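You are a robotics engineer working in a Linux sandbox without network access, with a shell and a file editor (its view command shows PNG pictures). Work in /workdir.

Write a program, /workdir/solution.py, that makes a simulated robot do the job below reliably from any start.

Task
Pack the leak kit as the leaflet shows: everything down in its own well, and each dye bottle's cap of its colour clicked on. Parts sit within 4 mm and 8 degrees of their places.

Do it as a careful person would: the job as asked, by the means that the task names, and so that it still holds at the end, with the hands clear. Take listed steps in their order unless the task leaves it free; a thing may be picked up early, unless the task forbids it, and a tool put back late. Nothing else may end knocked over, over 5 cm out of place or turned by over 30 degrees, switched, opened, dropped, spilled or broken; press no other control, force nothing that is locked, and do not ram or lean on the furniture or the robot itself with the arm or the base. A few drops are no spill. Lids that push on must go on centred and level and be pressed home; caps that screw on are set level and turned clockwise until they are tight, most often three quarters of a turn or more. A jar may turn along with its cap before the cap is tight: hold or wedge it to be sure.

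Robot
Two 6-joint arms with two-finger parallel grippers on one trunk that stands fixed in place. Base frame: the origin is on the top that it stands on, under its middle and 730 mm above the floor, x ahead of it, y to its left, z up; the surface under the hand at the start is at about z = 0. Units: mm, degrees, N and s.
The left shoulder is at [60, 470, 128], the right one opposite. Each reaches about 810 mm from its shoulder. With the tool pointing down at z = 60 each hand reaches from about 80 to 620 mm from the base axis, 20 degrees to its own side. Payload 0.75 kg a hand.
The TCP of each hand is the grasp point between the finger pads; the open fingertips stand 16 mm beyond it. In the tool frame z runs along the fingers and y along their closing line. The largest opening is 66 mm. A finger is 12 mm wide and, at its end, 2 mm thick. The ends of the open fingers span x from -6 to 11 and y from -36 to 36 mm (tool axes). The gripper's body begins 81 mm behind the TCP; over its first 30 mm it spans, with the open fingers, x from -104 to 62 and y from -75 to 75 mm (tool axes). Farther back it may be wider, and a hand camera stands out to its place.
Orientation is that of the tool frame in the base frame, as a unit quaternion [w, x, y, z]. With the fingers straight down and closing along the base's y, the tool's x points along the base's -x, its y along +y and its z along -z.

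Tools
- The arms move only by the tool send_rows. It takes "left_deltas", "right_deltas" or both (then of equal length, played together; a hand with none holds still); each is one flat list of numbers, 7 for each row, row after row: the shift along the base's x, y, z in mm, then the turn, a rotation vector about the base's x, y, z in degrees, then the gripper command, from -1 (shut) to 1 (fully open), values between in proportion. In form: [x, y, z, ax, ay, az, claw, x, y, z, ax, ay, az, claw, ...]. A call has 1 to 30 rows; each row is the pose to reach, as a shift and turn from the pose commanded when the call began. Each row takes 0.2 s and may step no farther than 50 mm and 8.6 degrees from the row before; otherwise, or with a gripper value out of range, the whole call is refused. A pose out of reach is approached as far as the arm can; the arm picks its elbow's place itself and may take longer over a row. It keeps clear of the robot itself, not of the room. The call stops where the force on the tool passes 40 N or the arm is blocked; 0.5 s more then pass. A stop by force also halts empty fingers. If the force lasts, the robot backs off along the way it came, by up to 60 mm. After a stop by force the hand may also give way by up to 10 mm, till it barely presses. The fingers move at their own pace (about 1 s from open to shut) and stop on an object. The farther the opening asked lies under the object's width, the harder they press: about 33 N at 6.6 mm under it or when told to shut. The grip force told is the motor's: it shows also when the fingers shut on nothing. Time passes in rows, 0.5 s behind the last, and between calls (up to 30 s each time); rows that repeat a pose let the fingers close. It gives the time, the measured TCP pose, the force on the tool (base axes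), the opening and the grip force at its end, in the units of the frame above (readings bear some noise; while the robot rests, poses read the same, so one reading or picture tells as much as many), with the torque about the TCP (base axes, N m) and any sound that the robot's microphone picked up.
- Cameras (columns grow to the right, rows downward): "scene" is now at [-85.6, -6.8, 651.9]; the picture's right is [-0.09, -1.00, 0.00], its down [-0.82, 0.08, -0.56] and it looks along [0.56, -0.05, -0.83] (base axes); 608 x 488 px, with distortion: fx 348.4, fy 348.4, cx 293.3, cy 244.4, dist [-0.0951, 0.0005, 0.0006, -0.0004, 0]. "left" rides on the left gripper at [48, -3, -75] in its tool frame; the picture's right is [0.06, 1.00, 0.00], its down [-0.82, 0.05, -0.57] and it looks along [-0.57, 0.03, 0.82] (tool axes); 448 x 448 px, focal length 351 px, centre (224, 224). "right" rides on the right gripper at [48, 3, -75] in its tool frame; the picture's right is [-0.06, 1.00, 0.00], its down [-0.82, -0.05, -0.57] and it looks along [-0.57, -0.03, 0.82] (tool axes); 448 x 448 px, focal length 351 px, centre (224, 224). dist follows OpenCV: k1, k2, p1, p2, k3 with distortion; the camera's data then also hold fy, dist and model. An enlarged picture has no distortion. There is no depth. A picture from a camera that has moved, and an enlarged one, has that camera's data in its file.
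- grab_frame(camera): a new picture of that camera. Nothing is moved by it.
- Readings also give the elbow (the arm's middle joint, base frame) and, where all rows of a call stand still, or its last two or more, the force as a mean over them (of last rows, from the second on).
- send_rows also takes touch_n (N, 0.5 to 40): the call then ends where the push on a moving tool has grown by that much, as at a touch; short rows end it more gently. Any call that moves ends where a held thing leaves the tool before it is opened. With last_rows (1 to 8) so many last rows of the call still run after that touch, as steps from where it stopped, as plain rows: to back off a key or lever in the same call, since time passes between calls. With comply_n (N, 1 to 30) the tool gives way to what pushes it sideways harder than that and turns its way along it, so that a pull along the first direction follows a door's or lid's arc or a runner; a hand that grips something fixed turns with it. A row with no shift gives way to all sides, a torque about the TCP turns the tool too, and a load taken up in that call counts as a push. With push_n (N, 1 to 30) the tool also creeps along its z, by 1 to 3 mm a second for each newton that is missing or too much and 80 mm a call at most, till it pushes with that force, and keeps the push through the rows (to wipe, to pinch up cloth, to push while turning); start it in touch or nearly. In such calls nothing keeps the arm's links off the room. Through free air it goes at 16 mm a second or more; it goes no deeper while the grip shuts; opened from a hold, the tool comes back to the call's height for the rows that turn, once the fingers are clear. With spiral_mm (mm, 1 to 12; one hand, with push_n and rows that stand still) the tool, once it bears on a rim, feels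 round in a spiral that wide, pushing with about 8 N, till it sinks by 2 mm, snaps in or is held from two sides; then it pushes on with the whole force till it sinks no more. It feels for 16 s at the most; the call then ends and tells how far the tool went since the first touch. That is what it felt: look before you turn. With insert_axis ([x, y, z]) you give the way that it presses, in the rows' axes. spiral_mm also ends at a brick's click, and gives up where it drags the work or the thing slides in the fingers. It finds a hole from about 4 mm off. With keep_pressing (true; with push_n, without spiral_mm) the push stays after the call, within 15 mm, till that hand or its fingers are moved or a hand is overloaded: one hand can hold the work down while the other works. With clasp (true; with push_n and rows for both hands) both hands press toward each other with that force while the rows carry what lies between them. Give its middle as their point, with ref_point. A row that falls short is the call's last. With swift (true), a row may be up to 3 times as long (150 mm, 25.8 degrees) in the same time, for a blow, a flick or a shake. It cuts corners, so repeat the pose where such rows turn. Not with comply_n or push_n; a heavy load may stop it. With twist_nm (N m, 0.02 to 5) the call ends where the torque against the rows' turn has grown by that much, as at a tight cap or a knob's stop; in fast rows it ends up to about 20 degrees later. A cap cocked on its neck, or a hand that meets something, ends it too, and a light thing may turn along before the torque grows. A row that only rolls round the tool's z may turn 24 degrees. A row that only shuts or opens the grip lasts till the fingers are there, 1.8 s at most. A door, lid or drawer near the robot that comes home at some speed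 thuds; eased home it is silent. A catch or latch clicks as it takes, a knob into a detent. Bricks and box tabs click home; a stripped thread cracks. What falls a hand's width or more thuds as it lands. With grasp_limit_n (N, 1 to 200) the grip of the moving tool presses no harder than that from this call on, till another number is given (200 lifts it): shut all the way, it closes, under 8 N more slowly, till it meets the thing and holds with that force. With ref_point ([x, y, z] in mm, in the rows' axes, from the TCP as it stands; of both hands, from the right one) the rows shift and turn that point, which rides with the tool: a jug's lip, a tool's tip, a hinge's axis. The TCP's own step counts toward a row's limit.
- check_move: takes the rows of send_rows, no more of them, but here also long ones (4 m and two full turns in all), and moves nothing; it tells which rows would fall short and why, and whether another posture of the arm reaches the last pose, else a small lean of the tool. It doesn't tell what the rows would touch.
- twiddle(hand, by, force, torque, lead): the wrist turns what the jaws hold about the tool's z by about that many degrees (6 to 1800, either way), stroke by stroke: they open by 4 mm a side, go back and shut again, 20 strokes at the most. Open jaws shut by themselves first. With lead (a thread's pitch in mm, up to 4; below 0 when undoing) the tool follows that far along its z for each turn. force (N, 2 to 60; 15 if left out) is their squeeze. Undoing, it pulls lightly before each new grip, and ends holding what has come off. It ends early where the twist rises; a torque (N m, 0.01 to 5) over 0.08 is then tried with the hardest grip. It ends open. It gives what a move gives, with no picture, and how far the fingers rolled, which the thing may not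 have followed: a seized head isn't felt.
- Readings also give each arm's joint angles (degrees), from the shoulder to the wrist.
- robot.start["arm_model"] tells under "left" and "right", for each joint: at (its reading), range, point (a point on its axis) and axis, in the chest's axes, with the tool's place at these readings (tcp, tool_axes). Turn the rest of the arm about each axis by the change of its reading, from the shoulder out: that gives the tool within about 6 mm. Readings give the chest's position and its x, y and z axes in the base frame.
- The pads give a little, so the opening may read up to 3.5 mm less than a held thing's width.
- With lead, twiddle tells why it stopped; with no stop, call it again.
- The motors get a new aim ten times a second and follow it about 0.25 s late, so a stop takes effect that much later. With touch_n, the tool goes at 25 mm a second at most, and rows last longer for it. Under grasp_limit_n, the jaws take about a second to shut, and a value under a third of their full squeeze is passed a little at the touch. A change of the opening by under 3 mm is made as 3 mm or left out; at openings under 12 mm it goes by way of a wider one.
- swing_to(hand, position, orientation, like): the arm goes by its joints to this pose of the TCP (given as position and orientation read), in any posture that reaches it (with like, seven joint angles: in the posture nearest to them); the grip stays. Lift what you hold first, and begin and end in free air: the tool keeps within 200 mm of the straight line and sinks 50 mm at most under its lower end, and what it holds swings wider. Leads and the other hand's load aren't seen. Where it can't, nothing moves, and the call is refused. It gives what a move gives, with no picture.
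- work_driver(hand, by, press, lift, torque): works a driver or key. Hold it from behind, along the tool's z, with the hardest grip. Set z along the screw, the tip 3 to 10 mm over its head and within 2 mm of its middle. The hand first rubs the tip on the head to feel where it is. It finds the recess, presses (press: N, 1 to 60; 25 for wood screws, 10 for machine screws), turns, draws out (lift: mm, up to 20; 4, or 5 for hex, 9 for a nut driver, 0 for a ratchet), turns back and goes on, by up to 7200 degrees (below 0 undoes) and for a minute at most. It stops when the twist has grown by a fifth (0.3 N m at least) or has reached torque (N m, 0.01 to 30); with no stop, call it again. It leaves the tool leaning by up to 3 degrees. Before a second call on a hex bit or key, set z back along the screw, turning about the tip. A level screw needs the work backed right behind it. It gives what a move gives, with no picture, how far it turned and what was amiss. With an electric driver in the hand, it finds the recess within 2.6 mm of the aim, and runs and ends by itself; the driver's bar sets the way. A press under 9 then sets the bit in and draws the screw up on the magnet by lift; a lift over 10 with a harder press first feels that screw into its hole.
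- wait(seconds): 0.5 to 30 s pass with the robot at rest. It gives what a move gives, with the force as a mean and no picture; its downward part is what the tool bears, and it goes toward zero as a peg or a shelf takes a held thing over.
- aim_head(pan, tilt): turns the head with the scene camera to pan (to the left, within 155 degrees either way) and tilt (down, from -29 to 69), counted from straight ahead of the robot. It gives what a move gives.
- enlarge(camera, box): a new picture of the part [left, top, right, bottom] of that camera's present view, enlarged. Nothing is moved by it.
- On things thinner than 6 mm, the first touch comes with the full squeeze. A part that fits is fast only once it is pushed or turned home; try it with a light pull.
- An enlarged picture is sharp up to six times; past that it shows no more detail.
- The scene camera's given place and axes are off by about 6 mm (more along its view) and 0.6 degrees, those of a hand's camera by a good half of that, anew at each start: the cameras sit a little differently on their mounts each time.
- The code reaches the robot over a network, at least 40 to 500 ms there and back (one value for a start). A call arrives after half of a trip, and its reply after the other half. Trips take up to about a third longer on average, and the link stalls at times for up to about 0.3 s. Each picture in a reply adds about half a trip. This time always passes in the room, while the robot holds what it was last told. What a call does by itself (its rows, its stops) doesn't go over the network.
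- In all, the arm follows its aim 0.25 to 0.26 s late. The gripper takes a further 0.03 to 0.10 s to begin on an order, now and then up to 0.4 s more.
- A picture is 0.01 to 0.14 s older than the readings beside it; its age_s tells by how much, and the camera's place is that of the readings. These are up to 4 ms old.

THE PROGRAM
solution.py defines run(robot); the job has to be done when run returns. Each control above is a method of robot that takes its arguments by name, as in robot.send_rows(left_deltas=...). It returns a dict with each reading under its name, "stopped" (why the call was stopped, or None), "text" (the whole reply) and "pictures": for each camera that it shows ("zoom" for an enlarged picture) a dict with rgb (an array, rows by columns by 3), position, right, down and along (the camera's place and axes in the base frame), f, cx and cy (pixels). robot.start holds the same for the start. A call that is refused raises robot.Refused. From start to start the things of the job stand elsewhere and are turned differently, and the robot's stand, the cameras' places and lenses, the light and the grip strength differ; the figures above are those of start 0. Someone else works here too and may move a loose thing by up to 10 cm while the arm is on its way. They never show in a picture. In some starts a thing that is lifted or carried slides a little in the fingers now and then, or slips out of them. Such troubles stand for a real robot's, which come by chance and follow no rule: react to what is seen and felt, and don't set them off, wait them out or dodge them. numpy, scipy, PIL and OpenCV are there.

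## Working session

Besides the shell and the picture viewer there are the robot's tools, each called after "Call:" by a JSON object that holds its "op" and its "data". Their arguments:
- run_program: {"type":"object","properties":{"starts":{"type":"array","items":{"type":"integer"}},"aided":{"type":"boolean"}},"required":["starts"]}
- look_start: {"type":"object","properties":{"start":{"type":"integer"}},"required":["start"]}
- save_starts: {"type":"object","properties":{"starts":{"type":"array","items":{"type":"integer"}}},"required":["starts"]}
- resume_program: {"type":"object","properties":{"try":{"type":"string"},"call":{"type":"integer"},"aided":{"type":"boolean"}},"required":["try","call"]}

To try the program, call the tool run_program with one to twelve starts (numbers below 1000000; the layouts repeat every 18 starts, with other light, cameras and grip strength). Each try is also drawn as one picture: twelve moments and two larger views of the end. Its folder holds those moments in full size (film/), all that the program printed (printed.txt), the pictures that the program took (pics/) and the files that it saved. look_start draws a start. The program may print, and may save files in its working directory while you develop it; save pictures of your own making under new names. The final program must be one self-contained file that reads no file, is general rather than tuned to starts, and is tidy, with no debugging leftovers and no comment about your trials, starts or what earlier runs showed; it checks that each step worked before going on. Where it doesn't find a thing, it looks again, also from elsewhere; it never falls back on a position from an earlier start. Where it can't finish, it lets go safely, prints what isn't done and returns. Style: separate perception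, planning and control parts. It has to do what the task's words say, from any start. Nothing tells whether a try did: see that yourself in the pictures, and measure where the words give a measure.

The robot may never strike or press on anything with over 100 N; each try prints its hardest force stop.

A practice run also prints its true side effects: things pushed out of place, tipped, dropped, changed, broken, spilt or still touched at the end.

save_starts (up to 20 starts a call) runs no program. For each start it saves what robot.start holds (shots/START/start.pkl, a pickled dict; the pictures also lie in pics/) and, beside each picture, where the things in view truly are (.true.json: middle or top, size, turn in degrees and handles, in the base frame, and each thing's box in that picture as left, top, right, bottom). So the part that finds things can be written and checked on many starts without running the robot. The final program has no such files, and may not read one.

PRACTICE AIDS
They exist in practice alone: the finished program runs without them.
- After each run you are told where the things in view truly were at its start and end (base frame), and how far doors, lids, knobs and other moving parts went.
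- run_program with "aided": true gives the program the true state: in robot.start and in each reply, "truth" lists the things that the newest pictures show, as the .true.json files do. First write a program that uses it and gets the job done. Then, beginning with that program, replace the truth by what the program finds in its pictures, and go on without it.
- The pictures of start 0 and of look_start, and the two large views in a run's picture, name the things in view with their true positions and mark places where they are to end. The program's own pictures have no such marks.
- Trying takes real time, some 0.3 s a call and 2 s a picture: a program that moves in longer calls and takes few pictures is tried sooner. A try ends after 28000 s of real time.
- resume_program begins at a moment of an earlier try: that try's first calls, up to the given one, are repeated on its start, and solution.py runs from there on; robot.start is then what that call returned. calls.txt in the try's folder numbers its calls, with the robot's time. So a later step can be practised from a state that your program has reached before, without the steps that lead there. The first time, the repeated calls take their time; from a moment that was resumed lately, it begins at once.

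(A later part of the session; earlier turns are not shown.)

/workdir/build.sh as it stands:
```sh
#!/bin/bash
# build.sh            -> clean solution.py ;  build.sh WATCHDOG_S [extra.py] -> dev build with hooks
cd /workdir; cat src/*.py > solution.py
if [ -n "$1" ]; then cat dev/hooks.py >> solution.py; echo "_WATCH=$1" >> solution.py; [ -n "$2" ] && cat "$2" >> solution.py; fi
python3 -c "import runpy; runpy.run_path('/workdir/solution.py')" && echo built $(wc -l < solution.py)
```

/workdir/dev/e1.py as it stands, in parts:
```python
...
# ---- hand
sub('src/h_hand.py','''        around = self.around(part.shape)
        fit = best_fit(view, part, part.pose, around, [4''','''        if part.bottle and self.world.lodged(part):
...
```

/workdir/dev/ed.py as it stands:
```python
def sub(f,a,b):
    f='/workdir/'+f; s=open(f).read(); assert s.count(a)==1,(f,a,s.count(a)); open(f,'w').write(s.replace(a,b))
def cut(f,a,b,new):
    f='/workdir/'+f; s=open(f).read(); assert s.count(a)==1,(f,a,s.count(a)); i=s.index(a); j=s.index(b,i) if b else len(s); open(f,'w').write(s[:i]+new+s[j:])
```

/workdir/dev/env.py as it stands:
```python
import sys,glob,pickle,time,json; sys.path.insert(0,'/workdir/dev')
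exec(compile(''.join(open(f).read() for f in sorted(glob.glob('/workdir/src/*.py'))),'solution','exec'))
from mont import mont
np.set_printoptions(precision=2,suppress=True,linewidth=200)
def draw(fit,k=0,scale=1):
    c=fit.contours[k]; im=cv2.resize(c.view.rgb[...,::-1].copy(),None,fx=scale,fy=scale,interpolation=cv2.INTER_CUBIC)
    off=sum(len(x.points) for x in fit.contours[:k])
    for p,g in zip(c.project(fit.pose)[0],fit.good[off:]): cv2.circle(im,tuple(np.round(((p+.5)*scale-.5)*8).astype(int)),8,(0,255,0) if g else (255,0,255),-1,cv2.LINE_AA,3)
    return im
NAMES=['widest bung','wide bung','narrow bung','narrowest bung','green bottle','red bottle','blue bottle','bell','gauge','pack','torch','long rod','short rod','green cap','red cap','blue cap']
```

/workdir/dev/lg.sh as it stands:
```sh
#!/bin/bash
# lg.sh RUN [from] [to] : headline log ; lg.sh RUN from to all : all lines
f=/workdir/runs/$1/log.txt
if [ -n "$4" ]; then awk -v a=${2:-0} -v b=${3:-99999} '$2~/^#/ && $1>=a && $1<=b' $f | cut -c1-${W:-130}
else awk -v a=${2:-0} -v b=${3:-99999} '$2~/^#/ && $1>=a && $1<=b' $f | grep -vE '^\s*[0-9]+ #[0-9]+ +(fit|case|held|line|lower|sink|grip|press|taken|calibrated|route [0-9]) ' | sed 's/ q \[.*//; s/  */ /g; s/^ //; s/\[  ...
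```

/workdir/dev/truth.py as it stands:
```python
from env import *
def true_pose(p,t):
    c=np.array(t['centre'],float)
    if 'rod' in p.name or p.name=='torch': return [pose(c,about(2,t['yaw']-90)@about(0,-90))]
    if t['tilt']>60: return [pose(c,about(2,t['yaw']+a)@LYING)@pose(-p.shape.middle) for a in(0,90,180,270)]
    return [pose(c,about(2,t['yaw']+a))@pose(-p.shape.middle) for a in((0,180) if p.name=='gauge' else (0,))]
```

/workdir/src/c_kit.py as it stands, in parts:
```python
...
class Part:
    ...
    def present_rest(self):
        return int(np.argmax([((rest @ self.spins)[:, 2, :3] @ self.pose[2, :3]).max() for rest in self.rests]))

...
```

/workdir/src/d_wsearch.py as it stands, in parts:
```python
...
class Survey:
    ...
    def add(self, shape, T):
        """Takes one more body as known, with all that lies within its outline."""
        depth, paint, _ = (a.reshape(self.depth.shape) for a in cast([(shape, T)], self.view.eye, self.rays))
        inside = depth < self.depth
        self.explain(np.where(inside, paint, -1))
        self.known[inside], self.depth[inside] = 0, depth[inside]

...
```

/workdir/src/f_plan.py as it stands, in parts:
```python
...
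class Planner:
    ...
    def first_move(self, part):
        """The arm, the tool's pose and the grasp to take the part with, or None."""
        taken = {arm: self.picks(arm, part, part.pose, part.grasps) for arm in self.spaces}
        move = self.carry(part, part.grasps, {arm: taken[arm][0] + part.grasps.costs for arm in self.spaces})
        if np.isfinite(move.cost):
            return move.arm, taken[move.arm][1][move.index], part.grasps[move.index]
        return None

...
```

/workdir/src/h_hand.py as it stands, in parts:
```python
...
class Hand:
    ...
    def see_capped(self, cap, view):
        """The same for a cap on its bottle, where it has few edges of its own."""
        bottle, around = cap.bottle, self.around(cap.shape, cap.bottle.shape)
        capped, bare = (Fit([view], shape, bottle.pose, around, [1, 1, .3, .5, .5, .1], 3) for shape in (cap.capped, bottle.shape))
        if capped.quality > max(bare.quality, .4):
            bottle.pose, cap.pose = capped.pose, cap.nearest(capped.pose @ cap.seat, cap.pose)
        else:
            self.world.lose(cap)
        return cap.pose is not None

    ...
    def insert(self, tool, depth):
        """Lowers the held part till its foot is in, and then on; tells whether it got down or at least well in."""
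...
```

```bash
cd /workdir && python3 - <<'E'
import sys; sys.path.insert(0,'dev')
from ed import *
sub('src/h_hand.py',"capped.quality > max(bare.quality, .4)","capped.quality > max(bare.quality - .04, .3)")
E
cat dev/t_plan.py; cat dev/fake.py | head -60
```

```text
from env import *
from truth import true_pose
class Rob: pass
def leaflet(k):
    LF={2:(193,-6,-4),4:(200,-100,-3),7:(184,85,-1.5),8:(186,-80,1.3),9:(186,-110,-2.2),13:(197,-78,11.7),14:(177,-36,1.3)}
    return LF.get(k)
def world(k):
    r=Rob(); r.start=pickle.load(open(f'/workdir/shots/{k}/start.pkl','rb'))
    T=[t for t in json.load(open(f'/workdir/shots/{k}/pics/000_scene.true.json'))['things'] if 'leaf' not in t['name']]
    if len(T)<16: T=[t for t in pickle.load(open(f'/workdir/runs/010_start{k}/log.pkl','rb'))[1]['truth'] if 'leaf' not in t['name']]
    if len(T)<16: print(k,[t['name'] for t in T])
    W=World(); tr=dict(zip(NAMES,T)); rod=tr['long rod']['centre']; W.case=pose([rod[0]-172,rod[1]-15,42])
    pic=r.start['pictures']['scene']; K=np.array([[pic['f'],0,pic['cx']-.5],[0,pic['f'],pic['cy']-.5],[0,0,1]])
    pic=dict(pic,rgb=cv2.undistort(pic['rgb'],K,np.array(pic['dist'],float)))
    class Ov:
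        fix=np.eye(4)
        def look(s,c,r): v=View(pic); v.place=s.fix@v.place; return v
    F=Finder(W,Ov()); F.find_leaflet(.7)
    for p in W.parts:
        t=tr.get(p.name,dict(centre=[W.case[0,3]+130,W.case[1,3],22],tilt=90,yaw=0)); P=true_pose(p,t)
        p.pose=P[0] if t['tilt']<60 or len(P)==1 else P[(k+len(p.name))%4]
        if len(P)!=1 or t['tilt']<60: p.pose=shifted(p.pose,max(0,W.level(p.pose[:2,3])-apply(p.pose,p.skin)[:,2].min())*Z)
    arms={h:Arm(r,h) for h in('left','right')}
    return W,arms
if __name__=='__main__':
  for k in [int(a) for a in sys.argv[1:]] or range(18):
    W,arms=world(k); P=Planner(W,{h:Space(W,a.kin) for h,a in arms.items()}); t0=time.time(); out=[]; L=Planner(W,P.spaces,2.)
    for p in W.parts:
        s=p.name.replace('bottle','b').replace(' bung','').replace(' cap','c').replace(' rod','')+':'; worst=0
        for n in range(3):
            f=P.first_move(p); rough=f is None
            if rough: f=L.first_move(p) or L.any_move(p,p.skewed_grasps()); s+="~"
            if f is None: s+='NOPICK'; worst=99; break
            h,T,g=f; G=Grasps((inverse(p.pose)@T)[None],g.widths[None],np.zeros(1))
            c=P.picks(h,p,p.pose,G)[0][0]; s+='%s%d/%.0f'%(h[0],angle_between(T[:3,2],-Z),c)
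            m=L.carry(p,G,{h:np.zeros(1)})
            if not np.isfinite(m.cost): m=L.carry(p,G,{h:np.zeros(1)},True); s+='?'
            if not np.isfinite(m.cost): s+='NOPLACE'; worst=99; break
            worst=max(worst,c,m.cost); s+='-%d'%angle_between(m.tool[:3,2],-Z)
            if m.final: s+='/%.0f'%m.cost; break
            p.pose=m.target; s+='%s>'%('F' if apply(m.target,p.skin)[:,2].min()>30 else 'M')+('u>' if 'cap' in p.name and m.target[2,2]>.9 else '')
        p.pose=W.seat(p)
        if worst>7: out.append(s)
    print(k,' '.join(out),'%.0fs'%(time.time()-t0),flush=True)
"""dry run: a robot that follows perfectly, to catch hangs and exceptions before a real run"""
import sys,runpy,pickle,os; sys.path.insert(0,'/workdir/dev')
from base import *
import json
class Fake:
    class Refused(Exception): pass
    def __init__(s,k):
        s.start=pickle.load(open(f'/workdir/shots/{k}/start.pkl','rb')); s.start['truth']=json.load(open(f'/workdir/shots/{k}/pics/000_scene.true.json'))['things']; s.r=dict(s.start); s.n=0
    def _set(s,h,p,R):
        q=ik(h,p,R,np.delete(np.array(s.r[h+'_joint angles']),2))
        if q is None: print('FAKE: unreachable',h,p); return
        s.r=dict(s.r); s.r[h+'_position']=list(p); s.r[h+'_orientation']=R2q(R); s.r[h+'_joint angles']=list(np.insert(q,2,0))
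    def send_rows(s,**k):
        s.n+=1
        for h in SIDE:
            if h+'_deltas' in k:
                D=np.reshape(k[h+'_deltas'],(-1,7)); p,R=np.array(s.r[h+'_position']),q2R(s.r[h+'_orientation'])
                for row in D: s._set(h,p+row[:3],rv(row[3:6])@R)
        return s.r
    def swing_to(s,hand,position,orientation,like=None): s._set(hand,np.array(position),q2R(orientation)); return s.r
    def wait(s,seconds): return s.r
    def aim_head(s,pan,tilt): return s.r
    def grab_frame(s,camera): s.n+=1; return s.r
    def enlarge(s,camera,box): s.n+=1; return dict(s.r,pictures={'zoom':s.r['pictures'][camera]})
os.chdir('/workdir/tmp'); f=Fake(int(sys.argv[1])); runpy.run_path('/workdir/solution.py')['run'](f); print('calls',f.n)
```

```bash
cd /workdir && python3 - <<'E'
import sys; sys.path.insert(0,'dev')
from ed import *
sub('dev/t_plan.py',"            f=P.first_move(p); rough","            p.steady.add(p.present_rest()); f=P.first_move(p); rough")
E
./build.sh 3000; cd dev; (timeout 1500 python3 t_plan.py > ../tmp/plan.txt 2>&1 &)
```

```text
built 2319
```

Call:
{"op": "run_program", "data": {"starts": [0,4,13,7,10,2], "aided": true}}

```text
start 0: the program ran to its end; ended at 1004 s after 746 calls; force stops 0; side effects: none; picture: runs/022_start0/film.png
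truly, at the start (base frame, mm): widest drain bung middle [465.0, 300.0, 37.0], turned 90.0 degrees; wide drain bung middle [356.0, -386.0, 37.0], turned 14.0 degrees; narrow drain bung middle [365.0, 160.0, 37.0], turned 90.0 degrees; narrowest drain bung middle [559.0, -348.0, 37.0], turned -61.0 degrees; dye bottle middle [497.0, 212.0, 48.0], turned 125.0 degrees; dye bottle middle [246.0, -356.0, 14.0], turned -87.0 degrees; dye bottle middle [361.0, 212.0, 48.0], turned 21.0 degrees; sniffer bell middle [450.0, -478.0, 38.0], turned 150.0 degrees; pressure gauge middle [483.0, -356.0, 25.0], turned 70.0 degrees; smoke pellet pack middle [579.0, 258.0, 30.0], turned -33.0 degrees; purple torch middle [605.0, -210.0, 31.0], turned 90.0 degrees; long listening rod middle [605.0, -55.0, 26.0], turned 90.0 degrees; short listening rod middle [605.0, 100.0, 26.0], turned 90.0 degrees; bottle cap middle [640.0, -370.0, 22.0], turned 32.0 degrees; bottle cap middle [372.0, 317.0, 22.0], turned -115.0 degrees; bottle cap middle [640.0, -98.0, 22.0], turned -179.0 degrees
truly, at the end (base frame, mm): widest drain bung middle [374.0, -187.0, 50.0], turned 91.0 degrees; wide drain bung middle [374.0, -121.0, 49.0], turned 90.0 degrees; narrow drain bung middle [374.0, -64.0, 49.0], turned -92.0 degrees; narrowest drain bung middle [373.0, -18.0, 49.0], turned -87.0 degrees; dye bottle middle [439.0, -195.0, 56.0], turned 140.0 degrees; dye bottle middle [439.0, -144.0, 56.0], turned -87.0 degrees; dye bottle middle [439.0, -96.0, 56.0], turned 80.0 degrees; sniffer bell middle [373.0, 44.0, 52.0], turned -90.0 degrees; pressure gauge middle [438.0, -24.0, 40.0], turned 91.0 degrees; smoke pellet pack middle [439.0, 53.0, 42.0], turned 90.0 degrees; purple torch middle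 [497.0, -154.0, 41.0], turned 90.0 degrees; long listening rod middle [484.0, 0.0, 41.0], turned 90.0 degrees; short listening rod middle [516.0, 1.0, 41.0], turned 90.0 degrees; bottle cap middle [439.0, -195.0, 88.0], turned -93.0 degrees; bottle cap middle [439.0, -144.0, 88.0], turned 85.0 degrees; bottle cap middle [439.0, -96.0, 88.0], turned -91.0 degrees
The kit is packed.

start 4: the program ran to its end; ended at 1563 s after 1279 calls; force stops 0; side effects: kit cap red is still touched; picture: runs/022_start4/film.png
truly, at the start (base frame, mm): widest drain bung middle [484.0, 331.0, 37.0], turned -87.0 degrees; wide drain bung middle [429.0, -282.0, 37.0], turned 95.0 degrees; narrow drain bung middle [475.0, 235.0, 37.0], turned -96.0 degrees; narrowest drain bung middle [582.0, -474.0, 37.0], turned 55.0 degrees; dye bottle middle [383.0, 329.0, 48.0], turned 54.0 degrees; dye bottle middle [307.0, -331.0, 14.0], turned 102.0 degrees; dye bottle middle [334.0, 177.0, 36.0], turned 136.0 degrees; sniffer bell middle [573.0, -354.0, 38.0], turned 142.0 degrees; pressure gauge middle [667.0, -471.0, 25.0], turned 151.0 degrees; smoke pellet pack middle [628.0, 308.0, 30.0], turned 41.0 degrees; purple torch middle [655.0, -210.0, 31.0], turned 90.0 degrees; long listening rod middle [655.0, -55.0, 26.0], turned 90.0 degrees; short listening rod middle [655.0, 100.0, 26.0], turned 90.0 degrees; bottle cap middle [690.0, -87.0, 22.0], turned 33.0 degrees; bottle cap middle [712.0, 193.0, 21.0], turned 156.0 degrees; bottle cap middle [493.0, -346.0, 22.0], turned -20.0 degrees
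truly, at the end (base frame, mm): widest drain bung middle [422.0, -188.0, 50.0], turned -88.0 degrees; wide drain bung middle [422.0, -122.0, 49.0], turned 89.0 degrees; narrow drain bung middle [421.0, -64.0, 50.0], turned -86.0 degrees; narrowest drain bung middle [420.0, -17.0, 50.0], turned 94.0 degrees; dye bottle middle [487.0, -195.0, 56.0], turned -151.0 degrees; dye bottle middle [487.0, -146.0, 56.0], turned -85.0 degrees; dye bottle middle [486.0, -96.0, 56.0], turned -103.0 degrees; sniffer bell middle [423.0, 46.0, 52.0], turned -77.0 degrees; pressure gauge middle [486.0, -26.0, 40.0], turned 91.0 degrees; smoke pellet pack middle [487.0, 52.0, 42.0], turned -90.0 degrees; purple torch middle [549.0, -156.0, 41.0], turned 90.0 degrees; long listening rod middle [534.0, -1.0, 41.0], turned 89.0 degrees; short listening rod middle [566.0, 0.0, 41.0], turned 90.0 degrees; bottle cap middle [690.0, -87.0, 22.0], turned 33.0 degrees; bottle cap middle [468.0, 284.0, 22.0], turned -67.0 degrees; bottle cap middle [486.0, -96.0, 88.0], turned -169.0 degrees
setback: stopped in row 2 (left hand): the held thing left the tool; the commanded pose is now the measured one
setback: stopped in row 3 (left hand): the held thing left the tool; the commanded pose is now the measured one
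setback: out of reach
setback: out of reach
setback: it is not where it was
setback: it does not go in
too many blocks

start 13: the program ran to its end; ended at 1740 s after 1296 calls; force stops 0; side effects: none; picture: runs/022_start13/film.png
truly, at the start (base frame, mm): widest drain bung middle [379.0, 304.0, 37.0], turned -156.0 degrees; wide drain bung middle [385.0, -309.0, 37.0], turned 13.0 degrees; narrow drain bung middle [439.0, 136.0, 37.0], turned -18.0 degrees; narrowest drain bung middle [369.0, -453.0, 37.0], turned 97.0 degrees; dye bottle middle [526.0, 227.0, 48.0], turned -151.0 degrees; dye bottle middle [316.0, -372.0, 14.0], turned 89.0 degrees; dye bottle middle [454.0, 195.0, 48.0], turned 12.0 degrees; sniffer bell middle [524.0, -393.0, 38.0], turned -85.0 degrees; pressure gauge middle [699.0, -325.0, 25.0], turned 46.0 degrees; smoke pellet pack middle [508.0, 287.0, 30.0], turned 87.0 degrees; purple torch middle [655.0, -210.0, 31.0], turned 90.0 degrees; long listening rod middle [655.0, -55.0, 26.0], turned 90.0 degrees; short listening rod middle [655.0, 100.0, 26.0], turned 90.0 degrees; bottle cap middle [588.0, -433.0, 22.0], turned -125.0 degrees; bottle cap middle [650.0, 312.0, 22.0], turned -13.0 degrees; bottle cap middle [508.0, -266.0, 22.0], turned -62.0 degrees
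truly, at the end (base frame, mm): widest drain bung middle [421.0, -186.0, 49.0], turned -90.0 degrees; wide drain bung middle [422.0, -120.0, 50.0], turned -90.0 degrees; narrow drain bung middle [423.0, -65.0, 50.0], turned -92.0 degrees; narrowest drain bung middle [423.0, -15.0, 49.0], turned 79.0 degrees; dye bottle middle [489.0, -194.0, 56.0], turned 14.0 degrees; dye bottle middle [487.0, -145.0, 56.0], turned -57.0 degrees; dye bottle middle [489.0, -94.0, 56.0], turned 42.0 degrees; sniffer bell middle [421.0, 46.0, 52.0], turned -10.0 degrees; pressure gauge middle [488.0, -25.0, 40.0], turned 90.0 degrees; smoke pellet pack middle [488.0, 54.0, 42.0], turned 89.0 degrees; purple torch middle [547.0, -154.0, 41.0], turned 90.0 degrees; long listening rod middle [535.0, -2.0, 44.0], turned 89.0 degrees; short listening rod middle [566.0, 1.0, 41.0], turned 90.0 degrees; bottle cap middle [489.0, -194.0, 88.0], turned -115.0 degrees; bottle cap middle [487.0, -145.0, 88.0], turned 137.0 degrees; bottle cap middle [489.0, -94.0, 88.0], turned -102.0 degrees
setback: stopped in row 1 (left hand): the held thing left the tool; the commanded pose is now the measured one
Not packed: narrowest bung

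start 7: the program ran to its end; ended at 1255 s after 854 calls; force stops 0; side effects: none; picture: runs/022_start7/film.png
truly, at the start (base frame, mm): widest drain bung middle [638.0, 416.0, 37.0], turned -55.0 degrees; wide drain bung middle [282.0, -174.0, 28.0], turned 146.0 degrees; narrow drain bung middle [309.0, 353.0, 37.0], turned 11.0 degrees; narrowest drain bung middle [595.0, -172.0, 37.0], turned 7.0 degrees; dye bottle middle [465.0, 386.0, 48.0], turned 21.0 degrees; dye bottle middle [364.0, -115.0, 48.0], turned 46.0 degrees; dye bottle middle [422.0, 281.0, 48.0], turned 124.0 degrees; sniffer bell middle [323.0, -294.0, 38.0], turned -24.0 degrees; pressure gauge middle [545.0, -312.0, 25.0], turned 175.0 degrees; smoke pellet pack middle [492.0, 471.0, 30.0], turned -6.0 degrees; purple torch middle [605.0, -60.0, 31.0], turned 90.0 degrees; long listening rod middle [605.0, 95.0, 26.0], turned 90.0 degrees; short listening rod middle [606.0, 250.0, 26.0], turned 90.0 degrees; bottle cap middle [638.0, -314.0, 22.0], turned 159.0 degrees; bottle cap middle [650.0, 347.0, 22.0], turned 119.0 degrees; bottle cap middle [391.0, -301.0, 22.0], turned -164.0 degrees
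truly, at the end (base frame, mm): widest drain bung middle [374.0, -38.0, 50.0], turned -91.0 degrees; wide drain bung middle [373.0, 27.0, 50.0], turned 91.0 degrees; narrow drain bung middle [373.0, 86.0, 50.0], turned 90.0 degrees; narrowest drain bung middle [371.0, 133.0, 49.0], turned 88.0 degrees; dye bottle middle [438.0, -45.0, 56.0], turned 173.0 degrees; dye bottle middle [437.0, 4.0, 56.0], turned 17.0 degrees; dye bottle middle [436.0, 55.0, 56.0], turned 169.0 degrees; sniffer bell middle [373.0, 193.0, 52.0], turned -83.0 degrees; pressure gauge middle [438.0, 124.0, 40.0], turned 90.0 degrees; smoke pellet pack middle [439.0, 203.0, 42.0], turned -90.0 degrees; purple torch middle [499.0, -7.0, 41.0], turned 90.0 degrees; long listening rod middle [485.0, 150.0, 41.0], turned 90.0 degrees; short listening rod middle [513.0, 151.0, 41.0], turned 90.0 degrees; bottle cap middle [438.0, -45.0, 88.0], turned -60.0 degrees; bottle cap middle [437.0, 4.0, 88.0], turned -178.0 degrees; bottle cap middle [436.0, 55.0, 88.0], turned -137.0 degrees
setback: it is not where it was
setback: no hand can take the long rod
setback: no hand can take the long rod
setback: no hand can take the long rod
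setback: no hand can take the long rod
setback: no hand can take the long rod
setback: no hand can take the long rod
setback: no hand can take the long rod
too many setbacks

start 10: the program ran to its end; ended at 1162 s after 896 calls; force stops 0; side effects: none; picture: runs/022_start10/film.png
truly, at the start (base frame, mm): widest drain bung middle [549.0, 168.0, 37.0], turned -18.0 degrees; wide drain bung middle [365.0, -300.0, 37.0], turned 90.0 degrees; narrow drain bung middle [273.0, 210.0, 25.0], turned 40.0 degrees; narrowest drain bung middle [457.0, -343.0, 37.0], turned 171.0 degrees; dye bottle middle [345.0, 319.0, 48.0], turned 64.0 degrees; dye bottle middle [284.0, -322.0, 36.0], turned -119.0 degrees; dye bottle middle [331.0, 199.0, 48.0], turned 170.0 degrees; sniffer bell middle [624.0, -460.0, 38.0], turned -24.0 degrees; pressure gauge middle [476.0, -466.0, 25.0], turned -14.0 degrees; smoke pellet pack middle [607.0, 282.0, 30.0], turned 82.0 degrees; purple torch middle [605.0, -210.0, 31.0], turned 90.0 degrees; long listening rod middle [605.0, -55.0, 26.0], turned 90.0 degrees; short listening rod middle [605.0, 100.0, 26.0], turned 90.0 degrees; bottle cap middle [655.0, -134.0, 22.0], turned -106.0 degrees; bottle cap middle [507.0, 260.0, 22.0], turned 70.0 degrees; bottle cap middle [541.0, -258.0, 22.0], turned 94.0 degrees
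truly, at the end (base frame, mm): widest drain bung middle [374.0, -188.0, 49.0], turned -92.0 degrees; wide drain bung middle [373.0, -121.0, 49.0], turned -91.0 degrees; narrow drain bung middle [373.0, -65.0, 49.0], turned -90.0 degrees; narrowest drain bung middle [373.0, -18.0, 49.0], turned 90.0 degrees; dye bottle middle [437.0, -196.0, 56.0], turned -161.0 degrees; dye bottle middle [438.0, -146.0, 56.0], turned 141.0 degrees; dye bottle middle [438.0, -95.0, 56.0], turned -86.0 degrees; sniffer bell middle [373.0, 43.0, 52.0], turned 113.0 degrees; pressure gauge middle [437.0, -26.0, 40.0], turned 90.0 degrees; smoke pellet pack middle [438.0, 52.0, 42.0], turned -90.0 degrees; purple torch middle [496.0, -157.0, 41.0], turned 90.0 degrees; long listening rod middle [485.0, -2.0, 41.0], turned 90.0 degrees; short listening rod middle [514.0, 0.0, 41.0], turned 90.0 degrees; bottle cap middle [437.0, -196.0, 88.0], turned -44.0 degrees; bottle cap middle [438.0, -146.0, 88.0], turned 101.0 degrees; bottle cap middle [438.0, -95.0, 88.0], turned -100.0 degrees
The kit is packed.

start 2: the program ran to its end; ended at 1082 s after 895 calls; force stops 0; side effects: none; picture: runs/022_start2/film.png
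truly, at the start (base frame, mm): widest drain bung middle [485.0, 325.0, 37.0], turned 102.0 degrees; wide drain bung middle [283.0, -290.0, 25.0], turned -14.0 degrees; narrow drain bung middle [336.0, 200.0, 37.0], turned 14.0 degrees; narrowest drain bung middle [659.0, -294.0, 37.0], turned -111.0 degrees; dye bottle middle [455.0, 210.0, 48.0], turned 90.0 degrees; dye bottle middle [361.0, -255.0, 48.0], turned -46.0 degrees; dye bottle middle [329.0, 286.0, 48.0], turned 14.0 degrees; sniffer bell middle [611.0, -405.0, 38.0], turned 115.0 degrees; pressure gauge middle [467.0, -320.0, 25.0], turned 0.0 degrees; smoke pellet pack middle [591.0, 247.0, 30.0], turned 19.0 degrees; purple torch middle [605.0, -160.0, 31.0], turned 90.0 degrees; long listening rod middle [605.0, -5.0, 26.0], turned 90.0 degrees; short listening rod middle [605.0, 150.0, 26.0], turned 90.0 degrees; bottle cap middle [611.0, -302.0, 22.0], turned 107.0 degrees; bottle cap middle [522.0, 215.0, 22.0], turned -144.0 degrees; bottle cap middle [506.0, -266.0, 22.0], turned -109.0 degrees
truly, at the end (base frame, mm): widest drain bung middle [372.0, -136.0, 50.0], turned 89.0 degrees; wide drain bung middle [373.0, -72.0, 49.0], turned -89.0 degrees; narrow drain bung middle [371.0, -14.0, 50.0], turned 91.0 degrees; narrowest drain bung middle [373.0, 31.0, 50.0], turned -86.0 degrees; dye bottle middle [437.0, -147.0, 56.0], turned -177.0 degrees; dye bottle middle [438.0, -95.0, 56.0], turned -89.0 degrees; dye bottle middle [436.0, -45.0, 56.0], turned 89.0 degrees; sniffer bell middle [372.0, 94.0, 52.0], turned -138.0 degrees; pressure gauge middle [439.0, 24.0, 40.0], turned 90.0 degrees; smoke pellet pack middle [437.0, 102.0, 42.0], turned 90.0 degrees; purple torch middle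 [499.0, -107.0, 41.0], turned 90.0 degrees; long listening rod middle [483.0, 48.0, 41.0], turned 90.0 degrees; short listening rod middle [516.0, 50.0, 41.0], turned 90.0 degrees; bottle cap middle [437.0, -147.0, 88.0], turned -46.0 degrees; bottle cap middle [438.0, -95.0, 88.0], turned 75.0 degrees; bottle cap middle [436.0, -45.0, 88.0], turned 149.0 degrees
setback: the fingers are blocked
The kit is packed.
```

```bash
cd /workdir; cp solution.py tmp/sol_022.py; cat tmp/plan.txt; dev/lg.sh 022_start7 | awk '$1>500 && $1<900' | head -50; grep END runs/022*/log.txt
```

```text
0 widest:l30/1-30F>r0/0-0/0 green b:l10/0-10F>r10/0-10/0 bluec:~r40/inf-50/2 redc:l0/1-0M>l30/2-60/8 4s
1 widest:l50/7-50/5 redc:l10/1-10M>l20/2-70/5 3s
2 long:r42/6-40/8 green b:l0/0-0F>r20/1-20/1 bluec:r0/1-0M>r30/3-60/3 redc:l0/1-0M>l50/3-40/3 greenc:r10/1-10M>r30/3-60/3 8s
3 narrowest:r20/0-20F>l30/1-30/1 gauge:r30/1-30M>r30/1-30M>r30/1-30M> bell:r60/6-60/10 long:l42/7-42/8 torch:~r48/inf-40/6 green b:l20/0-20F>r30/2-30/1 bluec:~NOPICK 5s
4 widest:l0/0-0M>r40/1-40/1 gauge:r20/0-20M>r10/0-10/3 long:~r41/inf-33/6 short:l51/8-50/10 green b:l20/0-20F>r20/0-20/1 redc:l45/5-0M>r50/3-40/3 greenc:r45/6-0M>r30/3-60/3 6s
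5 long:~r48/inf-42/10 short:l33/3-33/7 green b:l10/0-10F>r30/1-30/1 bluec:r0/1-0M>r30/3-60/3 redc:l10/1-10M>l40/4-50/4 5s
6 widest:l10/0-10F>r20/0-20/0 green b:l10/0-10F>r30/1-30/1 bluec:r20/1-20M>r30/3-60/3 redc:l0/1-0M>l50/3-40/3 greenc:r0/1-0M>r30/3-60/3 7s
7 widest:l20/0-20F>r20/1-20/0 gauge:r30/3-30/8 green b:l20/0-20M>l20/0-20M>l20/0-20M> redc:l10/1-10M>l50/3-40/3 5s
8 green b:l20/0-20F>r20/1-20/1 bluec:r0/1-0M>r30/3-60/3 greenc:r0/1-0M>r30/3-60/3 6s
9 widest:l0/0-0M>r30/1-30/1 green b:l10/0-10F>r10/0-10/0 redc:~NOPICK greenc:~r15/inf-0M>r30/3-60/3 4s
10 narrow:l10/1-10M>l20/0-20/0 green b:l10/0-10F>r20/1-20/1 redc:l30/3-60/8 2s
11 green b:l10/0-10F>r10/0-10/0 greenc:r10/1-80/12 2s
12 widest:l20/0-20F>r20/0-20/0 gauge:r10/0-10M>r30/1-30/4 green b:l10/0-10F>r30/1-30/1 bluec:~r30/inf-0M>r30/3-60/3 12s
13 widest:l20/0-20F>r30/1-30/1 long:~r41/inf-41/13 short:l51/8-50/10 green b:l20/0-20F>r30/1-30/1 bluec:r10/1-10M>r30/3-60/3 redc:l10/1-10M>l30/3-60/5 greenc:r10/1-80/12 10s
14 green b:l10/0-10F>r10/0-10/0 redc:l10/1-10M>l40/4-50/4 greenc:r0/1-0M>r30/3-60/3 5s
15 redc:l30/2-0M>l30/3-60/3 2s
16 widest:l20/1-20F>r20/0-20/0 long:~r41/inf-33/6 short:~l41/inf-33/6 green b:l30/1-30F>r30/1-30/1 redc:l20/2-20M>l20/2-20M>l20/2-20M> greenc:~NOPICK 8s
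17 narrowest:r20/1-20F>l30/1-30/1 gauge:r30/1-30F>l20/0-20/3 bell:r60/6-60/10 long:l42/7-42/8 torch:~r48/inf-40/6 bluec:r10/1-10M>r30/3-60/3 redc:l30/7-60/8 greenc:r30/3-0M>r30/3-60/3 8s
506 #326 SET gauge [373.6 -203.9 12. ] cost 14.81 tilt 0 lift 0.0
526 #338 LEFT gauge [-57.1 -318.8 -13.6 -0.5 0.4 -89.9] TRUE [6.3 -1.8 -0.8] tilt 0 yaw 0.0
526 #341 TAKE gauge right [373.9 -203.3 25.9] tilt 39 w 51.20
549 #354 SET gauge final cost 4.61 tilt 40 lift 6.7
565 #358 SET gauge final cost 3.12 tilt 46 lift 0.0
592 #380 PACKED gauge [0.3 -0.4 1.9 -0.2 0.1 0.3] TRUE [6.9 -2. -1.4] tilt 0 yaw 90.0
592 #383 TAKE bell right [318.1 -292.5 38.5] tilt 48 w 15.90
612 #396 SET bell final cost 2.94 tilt 50 lift 3.3
634 #410 PACKED bell [0.7 -1.1 0.6 -0.6 0.2 0. ] TRUE [6.9 -2.9 -0.7] tilt 0 yaw -83.0
642 #414 TAKE long rod left [598.9 98.4 25.5] tilt 26 w 14.10
660 #426 SET long rod final cost 4.31 tilt 21 lift 10.0
688 #447 LEFT long rod [-1.6 0.9 4.7 3.8 0. 0.3] TRUE [6.9 -1.7 -1.9] tilt 11 yaw 90.0
688 #450 TAKE long rod left [476.1 153.7 45.9] tilt 4 w 14.10
714 #464 SET long rod final cost 4.27 tilt 0 lift 10.0
732 #480 LEFT long rod None 
739 #487 FOUND [('long rod', [478.0, 154.0, 41.0])] missing [] 0.35
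739 #488 plan long rod False 0.05
739 #488 plan long rod False 0.08
739 #488 SETBACK no hand can take the long rod
739 #491 plan long rod False 0.05
739 #491 plan long rod False 0.08
739 #491 SETBACK no hand can take the long rod
739 #494 plan long rod False 0.05
739 #494 plan long rod False 0.08
739 #494 SETBACK no hand can take the long rod
739 #497 plan long rod False 0.05
739 #497 plan long rod False 0.07
739 #497 SETBACK no hand can take the long rod
739 #500 plan long rod False 0.05
739 #500 plan long rod False 0.08
739 #500 SETBACK no hand can take the long rod
739 #503 TAKE short rod left [598.2 253. 25.7] tilt 15 w 14.10
775 #517 SET short rod final cost 4.36 tilt 1 lift 10.0
789 #528 PACKED short rod [-1.5 1.6 -0.7 -0.7 -0. 0. ] TRUE [6.8 -3.6 0.4] tilt 2 yaw 90.0
795 #532 TAKE torch right [601.8 -56.9 31.5] tilt 33 w 23.90
816 #547 SET torch final cost 5.76 tilt 29 lift 10.0
839 #566 PACKED torch [1. -1.4 2. 1.8 0. -0.1] TRUE [6.3 -3.5 -2.1] tilt 28 yaw 90.0
846 #570 TAKE blue bottle left [415.8 284.1 47.8] tilt 19 w 28.20
860 #580 SET blue bottle final cost 1.29 tilt 20 lift 0.0
892 #603 PACKED blue bottle [1.1 -0.2 0.2 0.7 -0.8 -0. ] TRUE [5.6 -3.3 -0.3] tilt 0 yaw 170.0
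899 #607 TAKE red bottle right [360.4 -113.5 47.8] tilt 9 w 28.20
runs/022_start0/log.txt:1004 #746 END real 1272 cpu 39
runs/022_start10/log.txt:1161 #896 END real 1491 cpu 42
runs/022_start13/log.txt:1739 #1296 END real 2439 cpu 77
runs/022_start2/log.txt:1081 #895 END real 1363 cpu 45
runs/022_start4/log.txt:1563 #1279 END real 2027 cpu 69
runs/022_start7/log.txt:1246 #854 END real 1538 cpu 59
```

```bash
cd /workdir && W=115 dev/lg.sh 022_start13 | grep -E "narrowest|long rod|SETBACK|AUDIT|BLOCK" | head -70
```

```text
340 #220 TAKE narrowest bung right [380.1 -446. 36.9] tilt 29 w 17.00
358 #232 SET narrowest bung final cost 1.20 tilt 30 lift -0.0
384 #251 LEFT narrowest bung [-1.1 -2.9 2.6 16.1 -1.2 -4.7] TRUE [-8.3 -8.4 -0.5] tilt 15 yaw 85.0
391 #255 TAKE narrowest bung left [429.3 -12.6 51.5] tilt 14 w 17.00
410 #267 PRESS ON narrowest bung
422 #278 LEFT narrowest bung [1.4 -1.5 6.7 5.9 1.2 -4.2] TRUE [-7.9 -6.7 -5.6] tilt 6 yaw 85.0
422 #281 TAKE narrowest bung left [431.9 -11.3 55.6] tilt 24 w 17.00
444 #295 PRESS ON narrowest bung
457 #307 LEFT narrowest bung [-0.2 1.3 0.5 -0.8 -0.7 -6.1] TRUE [-7.3 -6.5 -0.4] tilt 2 yaw 84.0
457 #310 TAKE narrowest bung left [430.3 -8.5 49.4] tilt 21 w 17.00
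470 #319 PRESS ON narrowest bung
481 #329 LEFT narrowest bung [0.2 1. 4. -1. -1.4 -6.1] TRUE [-7.6 -6.2 -3.9] tilt 2 yaw 84.0
481 #332 TAKE narrowest bung left [430.6 -8.8 52.9] tilt 21 w 17.00
494 #341 PRESS ON narrowest bung
506 #352 LEFT narrowest bung [0.2 1. 3.7 -0.7 -1.4 -5.8] TRUE [-7.6 -6.3 -3.6] tilt 2 yaw 84.0
506 #355 TAKE narrowest bung left [430.6 -8.7 52.6] tilt 21 w 17.00
524 #367 PRESS ON narrowest bung
536 #378 LEFT narrowest bung [-0.1 1.2 3.6 -1.6 -2.5 -5.4] TRUE [-7.4 -6.5 -2.5] tilt 3 yaw 84.0
536 #381 TAKE narrowest bung left [430.4 -8.5 52.5] tilt 12 w 17.00
553 #393 PRESS ON narrowest bung
568 #406 LEFT narrowest bung [-1.1 1.5 3. -6.4 -4. -6.8] TRUE [-8.4 -5.8 -1.9] tilt 7 yaw 83.0
697 #507 plan long rod False 0.02
697 #507 plan long rod True 1.63
697 #507 TAKE long rod right [663.5 -47.1 25.7] tilt 42 w 14.10
723 #520 SET long rod [461.3 -458.5 19.1] cost 26.01 tilt 30 lift 4.0
743 #532 LEFT long rod [-81.4 -466.1 -23.1 -0.8 -0. -0.3] TRUE [-10. -8. 0.8] tilt 34 yaw 90.0
743 #535 plan long rod False 0.60
743 #535 TAKE long rod right [461. -458. 18.2] tilt 39 w 14.10
758 #546 SET long rod final cost 7.99 tilt 39 lift 15.0
799 #576 PACKED long rod [-1.6 -0.6 0. -0.1 -0. -1.3] TRUE [-5.7 -9.5 2.7] tilt 50 yaw 90.0
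1342 #951 AUDIT []
1342 #954 TAKE narrowest bung left [429.4 -8.2 51.9] tilt 17 w 17.00
1359 #962 PRESS ON narrowest bung
1371 #973 LEFT narrowest bung [-1.6 2. 3.2 -4.9 -4.3 -7.2] TRUE [-7.9 -6.3 -2.1] tilt 7 yaw 83.0
1371 #976 TAKE narrowest bung left [428.9 -7.7 52.1] tilt 15 w 17.00
1390 #989 PRESS ON narrowest bung
1404 #1001 LEFT narrowest bung [-1.2 1.8 2.9 -4.9 -4.2 -7.4] TRUE [-8.3 -6.1 -1.8] tilt 7 yaw 83.0
1404 #1004 TAKE narrowest bung left [429.3 -7.9 51.8] tilt 15 w 17.00
1416 #1012 PRESS ON narrowest bung
1428 #1023 LEFT narrowest bung [-1.1 1.7 2.9 -5.7 -4. -7. ] TRUE [-8.3 -6. -1.8] tilt 7 yaw 83.0
1428 #1026 TAKE narrowest bung left [429.3 -8. 51.8] tilt 16 w 17.00
1448 #1039 SETBACK stopped in row 1 (left hand): the held thing left the tool; the commanded pose is now the measur
1450 #1044 TAKE narrowest bung left [429.2 -7.8 52.2] tilt 16 w 17.00
1466 #1055 PRESS ON narrowest bung
1480 #1067 LEFT narrowest bung [-1.5 1.3 3.2 -6.3 -4.7 -8.4] TRUE [-8. -5.5 -2.1] tilt 7 yaw 81.0
1480 #1070 TAKE narrowest bung left [429. -8.5 52.1] tilt 17 w 17.00
1492 #1078 PRESS ON narrowest bung
1507 #1091 LEFT narrowest bung [-1.2 -0.9 1.1 -0.2 0.3 -15.8] TRUE [-8.3 -6.4 -1. ] tilt 0 yaw 74.0
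1507 #1094 TAKE narrowest bung left [429.3 -10.6 50. ] tilt 20 w 17.00
1524 #1106 PRESS ON narrowest bung
1536 #1117 LEFT narrowest bung [-1.1 -0.7 1.4 -0.9 -0.8 -11.1] TRUE [-8.3 -6.6 -1.3] tilt 1 yaw 79.0
1542 #1122 AUDIT []
1542 #1125 TAKE narrowest bung left [429.3 -10.4 50.3] tilt 21 w 17.00
1562 #1136 PRESS ON narrowest bung
1572 #1145 LEFT narrowest bung [-0.1 -0.1 1. 0.5 -0.7 -11.1] TRUE [-8.4 -7.2 -0.9] tilt 1 yaw 79.0
1572 #1148 TAKE narrowest bung left [430.4 -9.8 49.9] tilt 19 w 17.00
1589 #1160 PRESS ON narrowest bung
1599 #1170 LEFT narrowest bung [-0.6 -0.8 1. -1. 0.8 -11. ] TRUE [-7.9 -6.5 -0.9] tilt 1 yaw 79.0
1599 #1173 TAKE narrowest bung left [429.9 -10.5 49.9] tilt 21 w 17.00
1612 #1182 PRESS ON narrowest bung
1624 #1193 LEFT narrowest bung [-1. -0.4 1.4 -1.3 -0.2 -11.2] TRUE [-7.5 -5.8 -1.3] tilt 1 yaw 79.0
1624 #1196 TAKE narrowest bung left [429.5 -10.2 50.3] tilt 21 w 17.00
1641 #1208 PRESS ON narrowest bung
1655 #1220 LEFT narrowest bung [-1.7 -0.1 0.8 -0.9 -1.4 -11.3] TRUE [-7.8 -5.2 -0.7] tilt 2 yaw 79.0
1655 #1223 TAKE narrowest bung left [428.8 -9.8 49.7] tilt 21 w 17.00
1671 #1234 PRESS ON narrowest bung
1684 #1246 LEFT narrowest bung [-0.9 0.7 0.9 0.1 0.2 -12. ] TRUE [-7.5 -5.9 -0.8] tilt 1 yaw 79.0
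1684 #1249 TAKE narrowest bung left [429.5 -9.1 49.8] tilt 20 w 17.00
1700 #1260 PRESS ON narrowest bung
1710 #1270 LEFT narrowest bung [-0.8 0.5 1. -0.9 0.2 -11.7] TRUE [-7.7 -5.8 -0.9] tilt 1 yaw 79.0
```

```bash
cd /workdir && W=140 dev/lg.sh 022_start13 358 482 all | grep -v " case " | cut -c5- | sed 's/  */ /g'
```

```text
 #232 held d83 q0.93/108 [ 0.4 -0. -0.2 0.2 0. 0.3] w 12.00 sq
 #232 SET narrowest bung final cost 1.20 tilt 30 lift -0.0 q [ 45. 34.4 75.8 24.6 50. 119. ]
 #234 held d85 q0.78/104 [ 0.1 -0.1 -0.2 -0.1 -0.1 0.1] w 12.00 sq
 #236 line [-2.1 -1.1 0.3 0.2 0. ] -> [-0.6 -0.1 0.5 -0. -0.1] h11 2
 #237 held d87 q0.84/102 [-0.1 -0.1 -0. 0.2 -0.3 0.1] w 12.00 sq
 #237 line [ 0.2 0.5 0.9 -0.3 -0.2] -> [ 0.2 0.5 0.9 -0.3 -0.2] h11 0
 #238 lower [-1.8 -1.7 1.5 -1.3 0.9 0.2] 1
 #239 sink [ 1. -0.6 1.6 -1.2 0.5 -0.1]
 #240 sink [ 1.6 1. 7.1 -0.9 0.4 -0.4]
 #241 press 6 [ 0.1 -3. -2. -1. -0.6 0.7] F [1. 2.4 7.8]
 #242 press 10 [-0.3 -2.9 -1.9 -1.4 -1. 1. ] F [ 2.9 7.4 11.9]
 #243 press 14 [-0.5 -2.4 -0.9 -1.5 -1.5 1.4] F [ 3.7 11.9 14.3]
 #244 press 18 [-0. -7.1 -3.3 -2.7 -1.6 2. ] F [ 3.9 8.6 17.9]
 #246 held d88 q0.34/86 [ 0. -0. 0.2 -0.1 1.6 -0.2] w 12.70 sq
 #246 held d89 q0.55/103 [ 7.6 0.1 -0.5 1.1 -0.6 2.7] w 12.70 sq
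 #248 grip 35.00 -> 35.30 0.00
 #251 fit narrowest bung d91 q0.56/170 [-1.2 -3.1 0.5 0.1 0.8 -5.4]
 #251 fit narrowest bung d92 q0.92/177 [-1.1 -2.9 2.6 16.1 -1.2 -4.7]
 #251 LEFT narrowest bung [-1.1 -2.9 2.6 16.1 -1.2 -4.7] TRUE [-8.3 -8.4 -0.5] tilt 15 yaw 85.0
 #255 TAKE narrowest bung left [429.3 -12.6 51.5] tilt 14 w 17.00 q [ 51.3 50.5 41.6 8.1 75.9 136.9]
 #258 fit narrowest bung d94 q0.88/190 [-0.1 0.2 0.6 -0.3 -0. -0.3]
 #260 fit narrowest bung d96 q0.75/171 [ 0.1 -0.4 0.8 -0.3 -0.3 -0.6]
 #264 line [ 0.7 -0.3 -0.3 -0.4 0. ] -> [-0.4 0.2 0. 0.5 -0. ] h8 3
 #266 lower [ 1.3 -0.3 1.2 -0.1 -0.9 -0.2] 2
 #267 grip 0.00 -> 12.00 11.20
 #267 taken True TRUE [-7.4 -8.2 -1.9] tilt 15 yaw 85.0
 #267 PRESS ON narrowest bung
 #268 held d98 q0.75/111 [ 0.3 0.1 0.1 -0.1 -0.1 -0. ] w 12.00 sq
 #269 sink [ 2.7 0.5 5.4 9.4 3.4 -2. ]
 #270 press 6 [-0. 1.7 -1.4 0.7 -0.4 -0.3] F [-2.3 0.6 10.7]
 #271 press 10 [ 0.1 1.8 -0.9 1.1 -0.9 -0.6] F [-2.9 -2.9 11.3]
 #272 press 14 [ 0.3 2.7 -2.3 1.5 -1.2 -0.7] F [-0.1 -6.2 18.9]
 #275 grip 35.00 -> 35.00 0.00
 #278 fit narrowest bung d100 q0.59/186 [ 1.2 -2. -0. 0.7 0.5 -4.4]
 #278 fit narrowest bung d101 q0.79/178 [ 1.4 -1.5 6.7 5.9 1.2 -4.2]
 #278 LEFT narrowest bung [ 1.4 -1.5 6.7 5.9 1.2 -4.2] TRUE [-7.9 -6.7 -5.6] tilt 6 yaw 85.0
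 #281 TAKE narrowest bung left [431.9 -11.3 55.6] tilt 24 w 17.00 q [ 47.9 44.2 54.9 18.5 64.5 129.8]
 #284 fit narrowest bung d103 q0.77/186 [ 0.1 0.6 -0.2 -0.5 -0.1 -0.9]
 #286 fit narrowest bung d105 q0.79/190 [-0.1 -0.5 -0. 0.1 -0. 0.3]
 #291 line [-0.5 -0.9 -0.2 -0. -0.1] -> [ 0.9 -0.2 -0.4 0.2 -0.2] h16 4
 #294 lower [-1.4 -0.4 -2.6 0.4 0. -0.2] 3
 #295 grip 0.00 -> 12.20 11.40
 #295 taken True TRUE [-7.9 -6.9 -5.4] tilt 6 yaw 85.0
 #295 PRESS ON narrowest bung
 #296 held d107 q0.77/93 [ 0.1 -0.2 0.4 -0.2 -0.2 -0. ] w 12.20 sq
 #297 sink [ 0.4 -0.4 6.5 3.3 2. -3. ]
 #298 press 6 [ 0.3 0.8 -0.7 0.5 -0.7 -0.3] F [ 2.8 -5.5 11.1]
 #299 press 10 [ 0.3 4.5 -2.1 1.8 -1.2 -1. ] F [ 3.9 -6.9 16.6]
 #300 press 14 [ 0.6 2. -1.1 1.5 -1.8 -1. ] F [ 3.6 -11.7 17.1]
 #301 press 18 [-0. 1.3 -0.1 1.7 -2.1 -1.2] F [ 3.6 -15.2 20.6]
 #304 grip 35.00 -> 35.50 0.00
 #307 fit narrowest bung d109 q0.73/206 [-0.2 1.3 0.5 -0.8 -0.7 -6.1]
 #307 LEFT narrowest bung [-0.2 1.3 0.5 -0.8 -0.7 -6.1] TRUE [-7.3 -6.5 -0.4] tilt 2 yaw 84.0
 #310 TAKE narrowest bung left [430.3 -8.5 49.4] tilt 21 w 17.00 q [ 48.9 44.2 55.1 14.5 65. 129.8]
 #313 fit narrowest bung d111 q0.71/167 [-0.2 -0.3 0.4 -0.5 -0. -0.6]
 #315 fit narrowest bung d113 q0.75/173 [ 0.4 -0.2 0.7 -0.3 -0.7 -0.1]
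 #317 line [ 0.8 -2. -0.5 -0.3 0.1] -> [-0.4 -0. 0.1 0.2 -0.1] h4 1
 #318 lower [-1.1 0.3 -1. 0. 0. -0.1] 1
 #319 grip 0.00 -> 12.20 13.00
 #319 taken True TRUE [-7.5 -6.1 -0.5] tilt 3 yaw 84.0
 #319 PRESS ON narrowest bung
 #320 held d115 q0.85/106 [-0.2 -0. -0.2 0.8 -0.6 0.1] w 12.20 sq
 #321 sink [ 0.6 0. 1.6 -1.2 -1.1 -3.2]
 #322 press 6 [ 0.2 0.2 -0.3 0.3 -0.3 -0.1] F [ 2.2 -6. 12.9]
 #323 press 10 [ 0.7 0.8 -0.5 0.8 -1.2 -0.6] F [ 2.1 -7. 13.7]
 #326 grip 35.00 -> 35.00 0.10
 #329 fit narrowest bung d117 q0.65/197 [-0.2 1.3 0.4 -0.6 -0.2 -5.6]
 #329 fit narrowest bung d118 q0.83/187 [ 0.2 1. 4. -1. -1.4 -6.1]
 #329 LEFT narrowest bung [ 0.2 1. 4. -1. -1.4 -6.1] TRUE [-7.6 -6.2 -3.9] tilt 2 yaw 84.0
 #332 TAKE narrowest bung left [430.6 -8.8 52.9] tilt 21 w 17.00 q [ 49.1 43.5 55.8 14.2 64.4 129.8]
```

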